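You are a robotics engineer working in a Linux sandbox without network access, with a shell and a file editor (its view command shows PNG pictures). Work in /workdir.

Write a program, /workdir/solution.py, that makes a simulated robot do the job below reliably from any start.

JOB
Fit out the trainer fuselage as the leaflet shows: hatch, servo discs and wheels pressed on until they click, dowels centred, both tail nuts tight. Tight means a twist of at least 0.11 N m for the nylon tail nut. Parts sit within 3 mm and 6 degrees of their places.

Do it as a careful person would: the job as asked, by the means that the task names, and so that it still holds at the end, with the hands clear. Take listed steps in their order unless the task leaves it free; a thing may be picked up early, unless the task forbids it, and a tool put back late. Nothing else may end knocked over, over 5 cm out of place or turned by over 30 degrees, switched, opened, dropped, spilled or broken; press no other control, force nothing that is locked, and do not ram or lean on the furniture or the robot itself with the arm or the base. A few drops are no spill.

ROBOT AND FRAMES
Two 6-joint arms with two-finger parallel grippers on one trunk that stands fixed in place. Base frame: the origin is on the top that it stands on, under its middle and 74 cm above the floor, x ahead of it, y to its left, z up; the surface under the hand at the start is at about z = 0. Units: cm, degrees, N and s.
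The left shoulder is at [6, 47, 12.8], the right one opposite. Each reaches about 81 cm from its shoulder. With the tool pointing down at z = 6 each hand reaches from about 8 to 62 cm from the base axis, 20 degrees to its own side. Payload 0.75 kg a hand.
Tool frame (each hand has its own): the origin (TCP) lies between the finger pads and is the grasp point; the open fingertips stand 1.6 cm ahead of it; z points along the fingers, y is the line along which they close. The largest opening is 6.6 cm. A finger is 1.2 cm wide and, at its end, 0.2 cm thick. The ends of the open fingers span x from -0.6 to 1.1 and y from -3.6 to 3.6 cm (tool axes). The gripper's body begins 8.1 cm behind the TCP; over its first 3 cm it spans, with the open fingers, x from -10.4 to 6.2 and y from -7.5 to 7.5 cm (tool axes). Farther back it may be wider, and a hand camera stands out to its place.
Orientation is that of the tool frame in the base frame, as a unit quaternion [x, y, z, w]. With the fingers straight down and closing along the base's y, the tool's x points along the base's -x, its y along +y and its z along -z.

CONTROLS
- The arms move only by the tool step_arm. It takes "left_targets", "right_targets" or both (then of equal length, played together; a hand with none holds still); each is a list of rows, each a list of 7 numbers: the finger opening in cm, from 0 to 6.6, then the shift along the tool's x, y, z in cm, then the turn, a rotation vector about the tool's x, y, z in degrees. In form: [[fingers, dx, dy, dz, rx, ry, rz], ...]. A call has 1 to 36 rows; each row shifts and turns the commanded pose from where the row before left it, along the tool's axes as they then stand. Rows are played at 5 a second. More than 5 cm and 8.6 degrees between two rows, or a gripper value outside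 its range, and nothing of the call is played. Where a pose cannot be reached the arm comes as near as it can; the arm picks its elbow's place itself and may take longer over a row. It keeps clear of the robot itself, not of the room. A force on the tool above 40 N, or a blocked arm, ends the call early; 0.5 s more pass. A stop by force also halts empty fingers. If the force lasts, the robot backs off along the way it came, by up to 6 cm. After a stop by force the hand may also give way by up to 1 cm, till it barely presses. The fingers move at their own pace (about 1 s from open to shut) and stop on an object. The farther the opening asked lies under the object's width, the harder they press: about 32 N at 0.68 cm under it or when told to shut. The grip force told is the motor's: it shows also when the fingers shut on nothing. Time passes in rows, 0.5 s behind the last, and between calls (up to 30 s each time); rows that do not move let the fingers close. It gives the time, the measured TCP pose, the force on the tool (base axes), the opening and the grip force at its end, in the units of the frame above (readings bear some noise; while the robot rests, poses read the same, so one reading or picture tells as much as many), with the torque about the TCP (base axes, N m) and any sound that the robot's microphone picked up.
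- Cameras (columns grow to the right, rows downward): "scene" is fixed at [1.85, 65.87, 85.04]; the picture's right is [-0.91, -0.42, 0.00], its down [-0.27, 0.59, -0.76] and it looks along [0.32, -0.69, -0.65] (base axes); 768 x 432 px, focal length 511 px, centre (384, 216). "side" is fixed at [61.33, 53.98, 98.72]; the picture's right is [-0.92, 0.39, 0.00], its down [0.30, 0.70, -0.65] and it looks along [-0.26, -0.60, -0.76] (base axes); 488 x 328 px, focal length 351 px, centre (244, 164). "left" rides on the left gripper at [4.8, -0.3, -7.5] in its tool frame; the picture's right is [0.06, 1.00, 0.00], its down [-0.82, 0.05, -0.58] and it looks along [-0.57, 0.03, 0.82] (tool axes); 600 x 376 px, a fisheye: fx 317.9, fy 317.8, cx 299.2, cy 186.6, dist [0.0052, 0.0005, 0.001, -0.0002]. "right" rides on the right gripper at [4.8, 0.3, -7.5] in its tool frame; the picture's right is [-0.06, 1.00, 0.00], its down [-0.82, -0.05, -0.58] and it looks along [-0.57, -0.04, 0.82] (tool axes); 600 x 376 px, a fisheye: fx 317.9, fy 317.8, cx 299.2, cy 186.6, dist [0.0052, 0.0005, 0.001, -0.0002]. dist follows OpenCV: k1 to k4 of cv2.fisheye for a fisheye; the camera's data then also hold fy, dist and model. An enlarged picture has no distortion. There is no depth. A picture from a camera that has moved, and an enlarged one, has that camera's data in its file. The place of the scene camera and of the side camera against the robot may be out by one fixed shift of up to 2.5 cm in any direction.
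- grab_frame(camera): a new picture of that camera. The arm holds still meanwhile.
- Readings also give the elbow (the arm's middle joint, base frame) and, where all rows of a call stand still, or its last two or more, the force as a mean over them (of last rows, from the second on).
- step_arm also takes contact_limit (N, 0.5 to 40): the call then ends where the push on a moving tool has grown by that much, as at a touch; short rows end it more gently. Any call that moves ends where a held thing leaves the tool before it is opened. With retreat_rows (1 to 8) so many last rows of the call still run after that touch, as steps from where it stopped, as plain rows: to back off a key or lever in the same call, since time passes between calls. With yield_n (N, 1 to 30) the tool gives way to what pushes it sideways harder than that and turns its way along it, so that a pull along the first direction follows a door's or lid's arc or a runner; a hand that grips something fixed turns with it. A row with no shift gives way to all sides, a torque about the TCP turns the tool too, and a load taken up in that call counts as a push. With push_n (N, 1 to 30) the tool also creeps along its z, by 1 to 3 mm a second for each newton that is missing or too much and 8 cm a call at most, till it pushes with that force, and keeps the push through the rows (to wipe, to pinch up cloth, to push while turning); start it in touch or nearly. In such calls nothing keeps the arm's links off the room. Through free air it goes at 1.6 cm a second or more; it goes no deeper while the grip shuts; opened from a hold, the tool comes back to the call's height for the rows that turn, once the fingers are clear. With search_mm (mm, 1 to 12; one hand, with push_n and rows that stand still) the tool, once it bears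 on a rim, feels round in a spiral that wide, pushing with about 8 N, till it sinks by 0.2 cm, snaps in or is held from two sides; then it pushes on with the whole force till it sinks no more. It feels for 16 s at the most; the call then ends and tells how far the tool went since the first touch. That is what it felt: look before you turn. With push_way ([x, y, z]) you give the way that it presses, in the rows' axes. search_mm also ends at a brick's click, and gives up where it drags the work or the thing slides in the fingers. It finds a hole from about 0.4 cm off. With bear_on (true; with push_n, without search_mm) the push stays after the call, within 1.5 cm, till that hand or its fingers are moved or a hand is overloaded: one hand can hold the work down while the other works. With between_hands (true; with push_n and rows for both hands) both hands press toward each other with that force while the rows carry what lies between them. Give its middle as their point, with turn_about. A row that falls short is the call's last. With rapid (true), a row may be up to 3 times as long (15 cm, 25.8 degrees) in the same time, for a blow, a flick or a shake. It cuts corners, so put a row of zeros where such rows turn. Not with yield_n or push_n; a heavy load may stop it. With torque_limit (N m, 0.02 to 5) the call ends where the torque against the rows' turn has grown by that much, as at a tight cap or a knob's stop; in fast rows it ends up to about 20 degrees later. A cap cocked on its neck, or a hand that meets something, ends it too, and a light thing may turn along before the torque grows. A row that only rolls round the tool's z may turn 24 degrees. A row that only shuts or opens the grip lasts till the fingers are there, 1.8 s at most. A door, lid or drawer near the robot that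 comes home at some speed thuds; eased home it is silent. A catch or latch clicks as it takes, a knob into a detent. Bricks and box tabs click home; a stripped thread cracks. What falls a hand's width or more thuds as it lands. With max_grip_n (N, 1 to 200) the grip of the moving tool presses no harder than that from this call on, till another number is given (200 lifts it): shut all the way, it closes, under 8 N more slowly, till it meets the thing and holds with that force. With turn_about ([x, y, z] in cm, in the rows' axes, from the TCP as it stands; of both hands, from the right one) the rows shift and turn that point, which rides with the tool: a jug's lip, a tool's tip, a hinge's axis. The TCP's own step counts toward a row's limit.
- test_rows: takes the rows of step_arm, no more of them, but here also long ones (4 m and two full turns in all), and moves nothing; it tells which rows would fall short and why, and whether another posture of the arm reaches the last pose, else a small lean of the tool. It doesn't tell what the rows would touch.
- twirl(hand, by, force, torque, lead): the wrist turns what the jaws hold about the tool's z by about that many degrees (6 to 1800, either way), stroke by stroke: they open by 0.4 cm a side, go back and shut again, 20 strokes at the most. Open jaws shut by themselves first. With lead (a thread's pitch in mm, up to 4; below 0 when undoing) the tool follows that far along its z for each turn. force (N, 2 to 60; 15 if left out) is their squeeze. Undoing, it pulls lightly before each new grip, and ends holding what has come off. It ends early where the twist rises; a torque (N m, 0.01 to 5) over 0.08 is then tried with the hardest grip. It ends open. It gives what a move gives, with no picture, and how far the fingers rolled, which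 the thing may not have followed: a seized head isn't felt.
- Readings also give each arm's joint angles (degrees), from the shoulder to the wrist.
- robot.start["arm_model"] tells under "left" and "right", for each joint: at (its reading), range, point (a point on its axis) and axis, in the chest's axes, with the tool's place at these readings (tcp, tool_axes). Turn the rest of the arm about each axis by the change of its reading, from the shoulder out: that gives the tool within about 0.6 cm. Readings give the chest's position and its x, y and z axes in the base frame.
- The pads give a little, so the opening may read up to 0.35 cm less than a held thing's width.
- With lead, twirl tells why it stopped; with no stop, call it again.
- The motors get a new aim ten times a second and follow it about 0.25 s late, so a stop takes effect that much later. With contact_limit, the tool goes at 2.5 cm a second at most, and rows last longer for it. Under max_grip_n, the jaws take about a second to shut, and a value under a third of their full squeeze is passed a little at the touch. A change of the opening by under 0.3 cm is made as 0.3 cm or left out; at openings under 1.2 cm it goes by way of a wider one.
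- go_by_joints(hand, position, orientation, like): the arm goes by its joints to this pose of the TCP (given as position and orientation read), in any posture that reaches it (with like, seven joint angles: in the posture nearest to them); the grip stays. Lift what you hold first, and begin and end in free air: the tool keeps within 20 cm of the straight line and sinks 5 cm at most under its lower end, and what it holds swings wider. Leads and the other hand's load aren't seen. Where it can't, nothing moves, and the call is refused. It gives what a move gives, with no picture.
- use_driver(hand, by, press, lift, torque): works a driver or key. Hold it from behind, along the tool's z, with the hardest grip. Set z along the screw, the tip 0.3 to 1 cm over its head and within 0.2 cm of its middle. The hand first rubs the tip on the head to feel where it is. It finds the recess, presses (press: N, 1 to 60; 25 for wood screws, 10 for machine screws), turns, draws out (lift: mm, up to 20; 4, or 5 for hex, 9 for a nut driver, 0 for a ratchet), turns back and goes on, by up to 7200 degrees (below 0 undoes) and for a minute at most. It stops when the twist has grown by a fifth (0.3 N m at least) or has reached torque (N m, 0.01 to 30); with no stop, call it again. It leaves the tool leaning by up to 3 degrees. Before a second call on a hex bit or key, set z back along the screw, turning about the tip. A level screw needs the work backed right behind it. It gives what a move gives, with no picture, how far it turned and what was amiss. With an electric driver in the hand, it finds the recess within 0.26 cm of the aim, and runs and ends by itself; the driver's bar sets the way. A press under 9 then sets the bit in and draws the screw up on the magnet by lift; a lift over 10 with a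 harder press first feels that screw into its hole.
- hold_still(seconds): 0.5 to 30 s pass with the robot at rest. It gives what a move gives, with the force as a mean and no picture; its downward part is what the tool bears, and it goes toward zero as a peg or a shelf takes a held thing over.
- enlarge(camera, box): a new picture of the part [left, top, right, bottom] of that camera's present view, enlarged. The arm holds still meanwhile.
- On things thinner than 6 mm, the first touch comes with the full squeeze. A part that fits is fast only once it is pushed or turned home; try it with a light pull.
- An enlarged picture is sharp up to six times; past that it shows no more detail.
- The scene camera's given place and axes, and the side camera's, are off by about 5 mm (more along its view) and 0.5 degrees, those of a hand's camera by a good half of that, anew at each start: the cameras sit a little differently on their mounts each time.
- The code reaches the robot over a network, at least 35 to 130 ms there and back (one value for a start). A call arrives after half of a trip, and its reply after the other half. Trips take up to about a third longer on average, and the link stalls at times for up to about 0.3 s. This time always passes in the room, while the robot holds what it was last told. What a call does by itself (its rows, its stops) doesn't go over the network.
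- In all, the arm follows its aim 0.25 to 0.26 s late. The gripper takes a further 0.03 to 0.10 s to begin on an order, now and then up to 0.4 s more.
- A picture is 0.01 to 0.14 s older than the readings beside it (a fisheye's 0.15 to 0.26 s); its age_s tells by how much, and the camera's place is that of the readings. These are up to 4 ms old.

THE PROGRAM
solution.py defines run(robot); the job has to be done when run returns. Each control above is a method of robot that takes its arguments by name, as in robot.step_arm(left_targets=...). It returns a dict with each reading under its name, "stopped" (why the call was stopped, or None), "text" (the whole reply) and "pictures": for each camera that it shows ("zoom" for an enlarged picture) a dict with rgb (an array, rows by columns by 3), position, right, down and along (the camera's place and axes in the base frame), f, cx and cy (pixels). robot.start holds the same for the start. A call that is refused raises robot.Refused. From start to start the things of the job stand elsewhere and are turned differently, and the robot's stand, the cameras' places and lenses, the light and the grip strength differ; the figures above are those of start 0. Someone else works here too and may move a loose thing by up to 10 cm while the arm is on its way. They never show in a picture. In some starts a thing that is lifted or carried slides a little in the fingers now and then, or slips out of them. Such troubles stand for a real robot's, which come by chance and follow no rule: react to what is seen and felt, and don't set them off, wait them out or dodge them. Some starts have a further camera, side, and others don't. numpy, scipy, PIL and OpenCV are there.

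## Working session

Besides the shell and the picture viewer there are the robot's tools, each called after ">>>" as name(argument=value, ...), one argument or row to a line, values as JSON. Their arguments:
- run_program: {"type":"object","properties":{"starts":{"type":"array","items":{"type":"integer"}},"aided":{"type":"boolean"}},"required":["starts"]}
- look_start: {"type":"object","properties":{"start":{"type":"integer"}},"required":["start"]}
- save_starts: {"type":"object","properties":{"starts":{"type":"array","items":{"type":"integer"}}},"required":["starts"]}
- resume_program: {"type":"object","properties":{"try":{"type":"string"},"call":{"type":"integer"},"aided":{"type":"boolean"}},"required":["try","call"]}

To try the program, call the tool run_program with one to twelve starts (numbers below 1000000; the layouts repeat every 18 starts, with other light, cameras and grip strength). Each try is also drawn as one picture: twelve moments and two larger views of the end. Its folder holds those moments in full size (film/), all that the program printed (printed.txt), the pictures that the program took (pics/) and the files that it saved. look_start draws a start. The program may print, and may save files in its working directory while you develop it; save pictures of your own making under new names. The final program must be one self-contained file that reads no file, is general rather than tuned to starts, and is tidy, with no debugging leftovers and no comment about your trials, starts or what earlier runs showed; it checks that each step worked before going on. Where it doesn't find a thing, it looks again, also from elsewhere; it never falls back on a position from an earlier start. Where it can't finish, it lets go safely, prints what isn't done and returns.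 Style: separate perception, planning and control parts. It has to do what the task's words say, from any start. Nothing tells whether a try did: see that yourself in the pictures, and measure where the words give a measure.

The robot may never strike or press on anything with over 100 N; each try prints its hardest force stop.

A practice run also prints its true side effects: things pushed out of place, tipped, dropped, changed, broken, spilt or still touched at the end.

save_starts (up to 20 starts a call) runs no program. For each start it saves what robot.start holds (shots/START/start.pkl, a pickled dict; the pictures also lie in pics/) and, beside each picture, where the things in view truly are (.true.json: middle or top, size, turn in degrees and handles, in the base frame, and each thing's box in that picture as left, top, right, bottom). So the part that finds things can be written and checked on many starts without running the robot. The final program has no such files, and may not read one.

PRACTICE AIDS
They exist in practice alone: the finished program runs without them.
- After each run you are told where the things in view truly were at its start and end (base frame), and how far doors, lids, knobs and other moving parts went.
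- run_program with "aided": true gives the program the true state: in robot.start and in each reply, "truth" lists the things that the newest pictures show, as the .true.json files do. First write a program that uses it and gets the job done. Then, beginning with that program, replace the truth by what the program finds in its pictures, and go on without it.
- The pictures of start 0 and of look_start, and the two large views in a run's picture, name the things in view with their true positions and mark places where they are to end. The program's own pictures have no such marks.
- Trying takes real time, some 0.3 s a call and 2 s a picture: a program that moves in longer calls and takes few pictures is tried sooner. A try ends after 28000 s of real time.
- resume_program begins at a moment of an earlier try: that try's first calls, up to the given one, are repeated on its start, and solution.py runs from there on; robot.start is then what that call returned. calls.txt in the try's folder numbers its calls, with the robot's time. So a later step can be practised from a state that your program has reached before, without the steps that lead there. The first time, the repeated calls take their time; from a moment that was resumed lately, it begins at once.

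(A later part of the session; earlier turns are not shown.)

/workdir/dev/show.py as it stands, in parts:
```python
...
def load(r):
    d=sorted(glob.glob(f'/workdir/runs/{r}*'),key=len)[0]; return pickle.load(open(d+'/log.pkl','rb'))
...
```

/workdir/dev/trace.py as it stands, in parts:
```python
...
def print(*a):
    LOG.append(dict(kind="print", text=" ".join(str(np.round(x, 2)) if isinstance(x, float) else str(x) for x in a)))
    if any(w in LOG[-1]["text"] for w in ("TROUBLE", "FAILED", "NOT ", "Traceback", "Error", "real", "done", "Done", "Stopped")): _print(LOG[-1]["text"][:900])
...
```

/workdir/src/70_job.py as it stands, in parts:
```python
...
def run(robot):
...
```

```bash
cd /workdir && python - <<'EOF'
import pickle,subprocess
for r,key,a,b in (('041_start54','right wheel TROUBLE',12,4),('041_start56','left wheel TROUBLE out',12,6)):
    L=pickle.load(open(f'/workdir/runs/{r}/log.pkl','rb'))
    i=next(i for i,l in enumerate(L) if l['kind']=='print' and key in l['text']); print(r,i)
    print(subprocess.run(f'python dev/show.py {r} {i-a} {i+b} | cut -c1-230',shell=True,capture_output=True,text=True).stdout)
EOF
```

```text
041_start54 1286
1274 >> lean 1.6 [-3.28  1.71 -1.89] -0.05 0.06
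1275 >> lean 2.5 [-0.51 -3.7   0.62] -0.11 0.1
1276 >> lean 3.8 [ 6.45 -3.76 -2.6 ] -0.08 0.1
1277 >> lean 5.2 [ 6.75 -7.86 -2.36] -0.08 0.1
1278 t1330.3 r go/travel/follow n19  tip [ -9.19 -13.65   7.85] lag [ 0.46  0.45  1.02 -0.04 -0.37  0.08] -+--+- F [-3.6 -2.7  0. ] o5.32  
1280   fit s131 wheel q0.94 n358 s0.1 d [-0.  0. -0.] [-0.13 -0.07 -0.05]
1281 >> held 0.94 [-0.    0.    0.    0.07  0.13  0.04]
1282   fit s131 fuselage q0.75 n352 s1.1 d [-0.02  0.03  0.  ] [ 0.05 -0.04  0.12]
1283 t1334.8 r come_near/trace/follow n11  tip [ -9.22 -13.02   3.64] lag [ 0.72 -3.21  9.   -0.06 -4.87 -0.46] -+-+++ F [2.1 2.8 1.6] o5.32  
1284 >> down [ 0.19  0.58 -0.2 ] [2.1, 2.8, 1.6]
1285 t1336.6 send cmd [35.89 49.52 42.3 ] aim [36.1  51.83 42.34] err [ 0.84  1.35 -1.5   0.04 -0.96 -0.42] --++-+ bias [-0.13  0.07 -0.14] tip [ -8.62 -12.32   3.62]
1286 >> right wheel TROUBLE stopped (right hand): the force on the tool passed its limit at 40 N (the readings are from after the stop); the commanded pose is now the measured one at [12.49 25.6   3.07] from 
1287 >> lean 0 [-4.01 12.45 -0.8 ] 0.07 0.06
1288 >> lean 0.5 [-0.5   8.91  2.27] 0.08 0.06
1289 >> lean 1 [0.23 6.4  2.12] 0.17 0.06

041_start56 1402
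1391   fit s136 wheel q0.72 n206 s2.3 d [-0.13 -0.05 -0.04] [-0.63  0.05 -0.45]
1392 t1361.3 send cmd [-52.77   3.68 126.39] aim [-53.22   5.07 125.85] err [ 0.24 -0.32  0.52 -0.48 -0.13  0.22] +-+--+ bias [-0.11  0.31 -0.26] tip [16.32 22.38  6.52]
1393   homed [-0.13  0.48  0.16]
1394 t1362.1 send cmd [-52.65   5.11 127.38] aim [-52.94   5.35 127.19] err [ 0.03 -0.22  0.14  0.01 -0.13  0.33] ++++-- bias [0.06 0.09 0.1 ] tip [16.73 22.3   5.94]
1395   homed [-0.11  0.13  0.1 ]
1396 t1362.9 send cmd [-52.35   5.64 128.38] aim [-52.63   5.66 128.32] err [-0.04  0.22 -0.09  0.05  0.16 -0.12] ++++-- bias [ 0.06 -0.13  0.24] tip [17.18 22.4   5.38]
1397   homed [ 0.02  0.01 -0.01]
1398 t1364.5 l take/stroke/follow n5  tip [18.3  23.2   3.77] lag [-0.2   0.33 -0.29 -0.21  0.12  0.05] ++++-- F [ 0.9 -1.7  2.3] o6.59  
1399 t1365.4 send cmd [-52.14   5.93 133.41] aim [-52.45   6.09 133.25] err [ 0.    0.1  -0.02 -0.   -0.03 -0.28] ++++-- bias [0.03 0.03 0.18] tip [18.64 23.43  3.35]
1400   homed [-0.01 -0.   -0.03]
1401 t1365.4 send cmd [-52.09   6.13 134.58] aim [-52.4    6.28 134.4 ] err [-0.04 -0.09 -1.16 -0.04  1.3  -0.26] ++++-- bias [0.03 0.03 0.17] tip [18.64 23.43  3.35]
1402 >> left wheel TROUBLE out of reach at [18.89 23.61  3.05] from [18.89 23.61  3.05]
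1403 t1369.4 l go/travel/follow n16  tip [15.47 20.84 29.12] lag [-0.56  0.59  0.79  0.16  0.26 -0.62] +---++ F [-0.2 -0.2 -3.6] o6.59  
1405   fit s137 fuselage q0.71 n295 s0.9 d [-0.06 -0.02  0.01] [-0.06  0.03 -0.08]
1406 >> left wheel NOT SEATED
1407 t1378.6 l go/travel/follow n13  tip [16.84 22.03  7.79] lag [ 0.43 -0.19  0.05 -0.03  0.07  0.09] -+++-+ F [0.2 0.2 1.8] o3.3  
```

```bash
cd /workdir && wc -l src/*.py && cat src/32_parts.py && cat src/52_grips.py
```

```text
   116 src/10_geometry.py
    58 src/15_arm.py
   108 src/20_solids.py
    68 src/30_shapes.py
    87 src/32_parts.py
   218 src/40_fit.py
   176 src/42_detect.py
   106 src/44_calibration.py
   195 src/46_scene.py
    69 src/50_room.py
   168 src/52_grips.py
   290 src/54_plan.py
   190 src/60_hand.py
   277 src/65_insert.py
   362 src/70_job.py
  2488 total


class Kind:
    """A sort of thing. Its frame lies under its middle, x forward; it looks the same after `period` degrees about z.
    `mark` is the colour by which it is first noticed; `stand` is what it is laid out on, at the height `raised`;
    `fallen` are the other ways in which it can lie on the table."""

    def __init__(self, name, solids, mark, period=360, stand=(), raised=0.0, fallen=()):
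        self.name, self.solids, self.mark, self.period = name, solids, COLOUR_NAMES.index(mark), period
        self.stand, self.rests = stand, [shift(z=raised), *fallen]
        self.points = np.vstack([solid.points for solid in solids])
        self.centre = (self.points.min(0) + self.points.max(0)) / 2
        self.radius = np.linalg.norm(self.points - self.centre, axis=1).max()
        self.marked_area = max(ConvexHull(solid.points[:, :2]).volume for solid in solids if solid.colour == mark)


def mirrored(outline):
    return [(x, side * y) for x, y in outline for side in (1, -1)]


def bore(radius, centre, top):
    return rod(radius, "z", centre, (top - 0.1, top + 0.004), "hole", sides=16)


SHAFT_Y, SHAFT_TOP, FLANGE = 1.0, 4.2, 2.62
WHEEL_RADIUS, WHEEL_HALF_WIDTH, DOWEL_HALF_LENGTH, FIN_THICKNESS, RIB_Y = 2.697, 0.845, 5.8, 0.6, 6.8
DOWEL_TIP = (0, -DOWEL_HALF_LENGTH, 0)
TYRE = [(radius, side * y) for radius, y in ((WHEEL_RADIUS, 0), (2.61, 0.46), (2.34, 0.76), (2.07, WHEEL_HALF_WIDTH)) for side in (1, -1)]

FUSELAGE = Kind("fuselage", fuselage_shape(), "red")
TANK = Kind("tank", [
    box(8.6, 4, (0, 3.8), "cream", 0.6), rod(0.87, "x", (0, 2.38), (4.3, 4.8), "black"),
    prism([(2.41, 0), (1.01, 0.8), (1.01, -0.8)], "z", (3.7, 3.804), "red"),
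    *[rod(0.16, "x", (y, 2.35), (4.3, 5.6), "brass", sides=8) for y in (0.4, -0.4)]], "cream")
HATCH = Kind("hatch", [
    box(12.4, 8, (0.48, 0.96), "red", 0.18), box(3.4, 1.6, (0.7, 2.2), "white", 0.26),
    box(10.8, 6.9, (0, 0.48), "ply", traced=False)], "red", 180)
PACK = Kind("battery pack", [box(3, 5.2, (0, 2.8), "yellow", 0.37)], "yellow", 180)
RECEIVER = Kind("receiver", [box(2.8, 4.5, (0, 1.8), "slate", 0.18), box(2.2, 3.8, (1.7, 1.82), "white")], "white", 180)
SERVO = Kind("servo", [
    box(2, 4, (0, 3.6), "blue", 0.15), box(1.9, 5.4, (FLANGE, 2.83), "blue"), rod(0.8, "z", (0, SHAFT_Y), (3.5, 3.8), "blue"),
    turned([(0.26, 3.8), (0.26, 4.12), (0.2, SHAFT_TOP)], "z", (0, SHAFT_Y), "brass", sides=12)], "blue")
DISC = Kind("servo disc", [
    turned([(1.16, 0.38), (1.2, 0.42), (1.2, 0.8), (1.16, 0.84)], "z", (0, 0), "white", sides=32),
    rod(0.6, "z", (0, 0), (0, 0.38), "white"), turned([(0.3, 0.84), (0.24, 0.92)], "z", (0, 0), "steel", sides=16)], "white", 0)
DOWEL_END = [(0.29, 3.7), (0.29, 5.68), (0.21, DOWEL_HALF_LENGTH)]
DOWEL = Kind("dowel", [
    turned([(radius, side * y) for radius, y in DOWEL_END[1:] for side in (1, -1)], "y", (0, 0), "beech", sides=12)],
    "beech", 180, [box(2, (side * 3, side * 4.1), (-1.9, -0.1), "rack") for side in (1, -1)] + [box(3.3, 8.2, (-1.9, -1.6), "rack")],
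    1.9, [shift(z=0.3)])
DOWEL_ENDS = Kind("ends of a dowel", [
    turned([(radius, side * y) for radius, y in DOWEL_END], "y", (0, 0), "beech", sides=12) for side in (1, -1)], "beech", 180)
TAILPLANE = Kind("tailplane", [
    prism(mirrored([(4.0, 0), (1.8, 12), (0.6, 13), (-2.8, 13), (-3.6, 12.2)]), "z", (0, 0.6), "white"),
    *[box((-3.5, 1.7), (side * 8.6, side * 11.4), (0.5, 0.604), "red") for side in (1, -1)],
    *[bore(0.26, (0, side * STUD_Y), 0.6) for side in (1, -1)]], "white", 360,
    [box(7, (side * RIB_Y - 0.5, side * RIB_Y + 0.5), (-1.8, 0), "rack") for side in (1, -1)] + [box(7, 14, (-1.8, -1.5), "rack")],
    1.8, [shift()])
FIN = Kind("fin", [
    box(4, 9, (0, 0.4), "brown", faces=[(UP, "ply")]),
    prism([(4.0, 0.4), (-0.2, 10.4), (-1.2, 11.2), (-3.6, 11.2), (-4.4, 10), (-3.8, 0.4)], "y", FIN_THICKNESS, "red"),
    box((-3.9, 0.5), FIN_THICKNESS + 0.01, (6.72, 8.18), "white"),
    *[bore(0.26, (0, side * STUD_Y), 0.4) for side in (1, -1)]], "red")
NUT = Kind("tail nut", [rod(0.9, "z", (0, 0), (0, 1.1), "black"), bore(0.24, (0, 0), 1.1)], "black", 0)
WHEEL = Kind("wheel", [
    turned(TYRE, "y", (0, 0), "black", sides=36), rod(1.43, "y", (0, 0), 1.7, "lining"), rod(0.25, "y", (0, 0), 1.71, "hole", sides=12)],
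    "black", 180, [box(4.2, 2.9, (-3.07, -2.15), "rack"), box(8.6, 3.7, (-3.07, -2.75), "rack")], 3.07)


PADS = shift(0.3, 0, 1.2)


def finger_shape(opening):
    """Both fingers in the tool's frame."""
    root = [(-1.93, 0.49, -3.2), (1.73, 0.28, -3.2), (-2.1, 2.3, -3.2), (1.78, 2.36, -3.2)]
    tip = [(x, y, 1.6) for x in (-0.14, 0.87) for y in (-0.016, 0.15)]
    bulge = [(-2.57, 0.67, -5), (-2.57, 2.7, -5), (2.62, 0.8, -4.45), (2.62, 2.63, -4.45), (2.8, 0.8, -5.2), (2.8, 2.7, -5.2)]
    bulge += [(x, y, -8) for x in (-2, 2) for y in (0.45, 2.7)]
    return [Solid([(x, side * (y + opening / 2), z) for x, y, z in points], "black")
            for side in (1, -1) for points in (root + tip, root + bulge)]


def gripper_shape():
    """The gripper behind the fingers: rail, camera and its stalk, motor, the block on its back, and the wrist."""
    rail = prism([(-1.9, -8), (1.9, -8), (-3, -10.4), (2.8, -10.4)], "y", 15, "black")
    extents = [((2.8, 6.2), 2.8, (-10.4, -7.9)), ((-4, 1.5), 3.6, (-17, -10)), ((-10.6, -4), 4.8, (-14, -9.7)), (8, 8, (-24, -14))]
    return [rail] + [box(*extent, "black") for extent in extents]


# ======================================================================================================
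# PLANNING: how parts are held and where they go
# ======================================================================================================
MAX_OPENING, NUT_OPENING = 6.6, 2.7


class Grip:
    """A pose of the tool in a part's frame. The fingertips go `depth` past the point; they close along the part's y
    turned by `yaw`, and the tool is tilted about that line. `cost` tells how much less sure the hold is.
    With a `skew` the open fingers come at the part that many degrees off, and swing it round as they shut.
    The hand needs room for its fingertips to stop `headroom` clear of the part."""

    def __init__(self, point, yaw, tilt, width, depth=0.0, cost=0.0, skew=0, headroom=2.5):
        self.tool, self.onset = (pose(point) @ spin("z", yaw + turn) @ spin("y", 180 - tilt) @ shift(-0.3, 0, depth - 1.6)
                                 for turn in (0, skew))
        self.width, self.headroom, self.cost = width, headroom, cost + (tilt / 45) ** 2 + (skew / 20) ** 2 + 3 * (2.5 - headroom)
        self.open, self.loose = min(MAX_OPENING, width + 1.6 + abs(skew) / 9), min(MAX_OPENING, max(width + 0.7, 1.3))

    def squared(self, hold):
        """The pads square a part up as they shut: it stays off its due pose only along them and about the line between them."""
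        twist = pose_twist(inverse(PADS) @ hold @ self.onset @ PADS) * [1, 0, 1, 0, 1, 0]
        return PADS @ twist_pose(twist) @ inverse(PADS) @ inverse(self.tool)


def upright_grips(point, yaw, width, steepest=45, cost=0.0, skew=0):
    """Grips from above, either way round, with the lowest corner of the fingertips at the point's height."""
    return [Grip(point + 0.5 * abs(np.sin(np.radians(tilt))) * UP, yaw + turn, tilt, width, 0, cost, skew)
            for turn in (0, 180) for tilt in np.arange(-steepest, steepest + 1, 7.5)]


def tailplane_grips():
    """Across the chord, near either tip."""
    return [Grip((x, side * y, 0.3), yaw, tilt, width, depth, cost + 0.75 - depth)
            for x, y, width, cost in ((-0.62, 9.5, 5.95, 0), (-0.75, 11, 5.7, 0.5)) for side in (1, -1) for yaw in (90, 270)
            for tilt in (-30, -15, 0, 15, 30) for depth in (0.75, 0.15)]


def fin_grips():
    """By its faces, at one of three heights; or, with less of a hold, by an end of its foot."""
    faces = [(-0.5, 4, 0, 0), (-1.8, 7.5, 0.5, 0), *((-2, 9.3, 1, skew) for skew in (0, -22, 22, -40, 40))]
    return ([grip for x, z, cost, skew in faces for grip in upright_grips((x, 0, z), 0, FIN_THICKNESS, 60, cost, skew)]
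            + [Grip((0, side * 3.3, 0.3), 90 + turn, side * way * tilt, 4.0, 0, 4)
               for side in (1, -1) for turn, way in ((0, -1), (180, 1)) for tilt in (22.5, 30, 37.5, 45, 52.5)])


def nut_grip(tilt, headroom=2.5):
    """The lowest corner of the fingertips stays just above the nut's foot, and passes it the more the tool leans."""
    sine, cosine = np.sin(np.radians(tilt)), np.cos(np.radians(tilt))
    return Grip((0.5 * sine * abs(sine), 0, 0.75), 0, tilt, 1.8, (0.52 - 0.5 * abs(sine)) / cosine, headroom=headroom)


GRIPS = {
    TANK: upright_grips((0, 0, 2.4), 0, 4.0),
    HATCH: upright_grips((0, 0, 1.15), 0, 1.6) + upright_grips((0, 0, 1.15), 90, 3.4, 37.5, 0.3),
    PACK: upright_grips((0, 0, 1.9), 90, 3.0),
    RECEIVER: upright_grips((0, 0, 1.0), 90, 2.8),
    SERVO: upright_grips((0, 0, 2.75), 90, 2.0),
    DISC: upright_grips((0, 0, 0.15), 0, 2.4, 30),
    DOWEL: [Grip((0, y, 0), 270, tilt, 0.6, 0.5, cost) for y, cost in ((5.2, 0), (5.7, 5)) for tilt in range(0, 61, 10)],
    TAILPLANE: tailplane_grips(),
    FIN: fin_grips(),
    NUT: [nut_grip(tilt, headroom) for headroom in (2.5, 1.1) for tilt in range(-60, 61, 5)],
    WHEEL: [Grip((0, 0, 0), 90, tilt, 2 * WHEEL_RADIUS, 0.2) for tilt in (-16, -8, *range(0, 13, 2), 16)]
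    + [Grip((0, 0, 0), 0, 0, 2 * WHEEL_HALF_WIDTH, -0.5)],
}
GRIPS = {kind: [grip for grip in grips if Room(kind.solids).gap(moved_balls(grip.tool, BODY_BALLS), 1) > 0.4]
         for kind, grips in GRIPS.items()}
POKES = [grip for yaw in range(0, 180, 15) for z, cost in ((-0.25, 0), (0.15, 1)) for grip in upright_grips((0, 0, z), yaw, 0, 45, cost)]


def likenesses(kind):
    """The turns of a round part after which it is as it was."""
    if kind in (DOWEL, WHEEL):
        return np.array([spin("z", flip) @ spin("y", roll) for flip in (0, 180) for roll in range(-72, 73, 3 if kind is WHEEL else 72)])
    return np.array([spin("z", turn) for turn in range(0, 360, 360 if kind.period else 15)])


class Gate:
    """A narrow place that a part enters when it is `before` short of its seat. It finds its way in if its `points`
    come within `capture` of their places."""

    def __init__(self, before, capture, points=((0, 0, 0),)):
        self.before, self.capture, self.points = before, capture, np.array(points, float)


class Seat:
    """A part's place. It is in the open from `clear` before it, goes in along `way` through a gate, and may have to be
    pressed, with up to `clicks` newtons, till it clicks. It is let go `short` of its place, give or take `play`."""

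    def __init__(self, name, kind, position, gate, clear, way=-UP, clicks=0, short=0.0, play=0.3):
        self.name, self.kind, self.pose, self.way = name, kind, pose(position), np.array(way, float)
        self.gate, self.depth, self.clear, self.clicks = gate, gate.before, clear, clicks
        self.short, self.play = short, 0.5 if clicks else play

    @classmethod
    def spot(cls, kind, where):
        """A place to put a part down for a while."""
        seat = cls("spot", kind, (0, 0, 0), Gate(0, 0.4), 2.5)
        seat.pose = where
        return seat

    def before(self, distance):
        return pose(-distance * self.way)

    def shortfall(self, where):
        """How far a part at this pose has yet to go along the way, and how far it is off to the side."""
        apart = apply(self.pose, self.kind.centre) - apply(where, self.kind.centre)
        return apart @ self.way, np.linalg.norm(np.cross(apart, self.way))

    def holds(self, where):
        """Whether a part at this pose is at least partly in."""
        short, aside = self.shortfall(where)
        return -1 - self.depth < short < self.depth - 0.2 and aside < 0.35

    def is_filled_by(self, where):
        """Whether a part that is seen at this pose is where it is to be let go. Only a dowel has no stop to keep it from going too far."""
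        short, aside = self.shortfall(where)
        return aside < max(self.play, 0.3) and -(self.play if self.kind is DOWEL else 0.6) < short - self.short < self.play


def ends(x, y):
    return (x, y, 0), (-x, -y, 0)


SERVO_SEAT = TRAY - FLANGE
SEATS = [
    Seat("tank", TANK, (-6.85, 0, BAY_FLOOR), Gate(0.7, 0.3, ends(4, 0)), 5.8),
    Seat("hatch", HATCH, (-6.25, 0, RIM - 0.48), Gate(0.48, 0.15, ends(5, 0)), 2.5, clicks=32),
    Seat("battery pack", PACK, (POCKETS[0][0], 0, 9.6), Gate(1.8, 0.2, ends(0, 2.5)), 4.3),
    Seat("receiver", RECEIVER, (POCKETS[1][0], 0, 10.6), Gate(0.8, 0.13, ends(0, 2)), 3.3),
    *[Seat(f"servo {n}", SERVO, (POCKETS[n + 1][0], 0, SERVO_SEAT), Gate(FLANGE, 0.13, ends(0, 2)), 5.0) for n in (1, 2, 3)],
    *[Seat(f"servo disc {n}", DISC, (POCKETS[n + 1][0], SHAFT_Y, SERVO_SEAT + 3.8), Gate(0.4, 0.1), 2.0, clicks=29)
      for n in (1, 2, 3)],
    *[Seat(f"{name} dowel", DOWEL, (x, 0, DOWEL_HEIGHT), Gate(DOWEL_HALF_LENGTH + 4, 0.11, [DOWEL_TIP]), 11.5, (0, -1, 0), play=0.19)
      for name, x in zip(("front", "rear"), DOWEL_HOLES)],
    Seat("tailplane", TAILPLANE, (STUD_X, 0, TAIL_SEAT), Gate(STUD_TOP - TAIL_SEAT, 0.13, ends(0, STUD_Y)), 3.8, play=0.4),
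    Seat("fin", FIN, (STUD_X, 0, TAIL_SEAT + 0.6), Gate(STUD_TOP - TAIL_SEAT - 0.6, 0.13, ends(0, STUD_Y)), 3.2, play=0.5),
    *[Seat(f"{name} tail nut", NUT, (STUD_X, side * STUD_Y, TAIL_SEAT + 1), Gate(STUD_TOP - TAIL_SEAT - 1, 0.11), 2.8, short=0.35)
      for name, side in zip(SIDES, (1, -1))],
    *[Seat(f"{name} wheel", WHEEL, (AXLE_X, side * (COLLAR_Y + WHEEL_HALF_WIDTH), AXLE_Z),
           Gate(AXLE_END - COLLAR_Y, 0.13, [(0, -side * WHEEL_HALF_WIDTH, 0)]), 2.5, (0, -side, 0), clicks=32)
      for name, side in (("right", -1), ("left", 1))],
]
HOLES, AXLES = ([seat for seat in SEATS if seat.kind is kind] for kind in (DOWEL, WHEEL))


class Aims:
    """Small offsets at which a gate may truly lie; each try that fails makes those near it less likely."""

    def __init__(self, seat, count=300):
        self.way, self.gate = seat.way, seat.gate
        self.points = apply(seat.before(seat.depth) @ seat.pose, seat.gate.points)
        centre, spread = self.points.mean(0), np.r_[0.11 * (1 - np.abs(seat.way)), np.radians(0.9) * seat.way * (len(self.points) > 1)]
        twists = np.vstack([np.zeros(6), RANDOM.normal(size=(count, 6)) * spread])
        self.offsets = [pose(centre) @ twist_pose(twist) @ pose(-centre) for twist in twists]
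        self.places, self.chances = np.array([apply(offset, self.points) for offset in self.offsets]), np.ones(count + 1)

    def reach(self, places):
        apart = np.linalg.norm(np.cross(self.places - places[..., None, :, :], self.way), axis=-1).max(-1)
        return 1 / (1 + (apart / self.gate.capture) ** 4)

    def best(self):
        return self.offsets[np.argmax(self.reach(self.places) @ self.chances) if self.chances.min() < 1 else 0]

    def rule_out(self, offset):
        self.chances *= 1 - 0.85 * self.reach(apply(offset, self.points))
```

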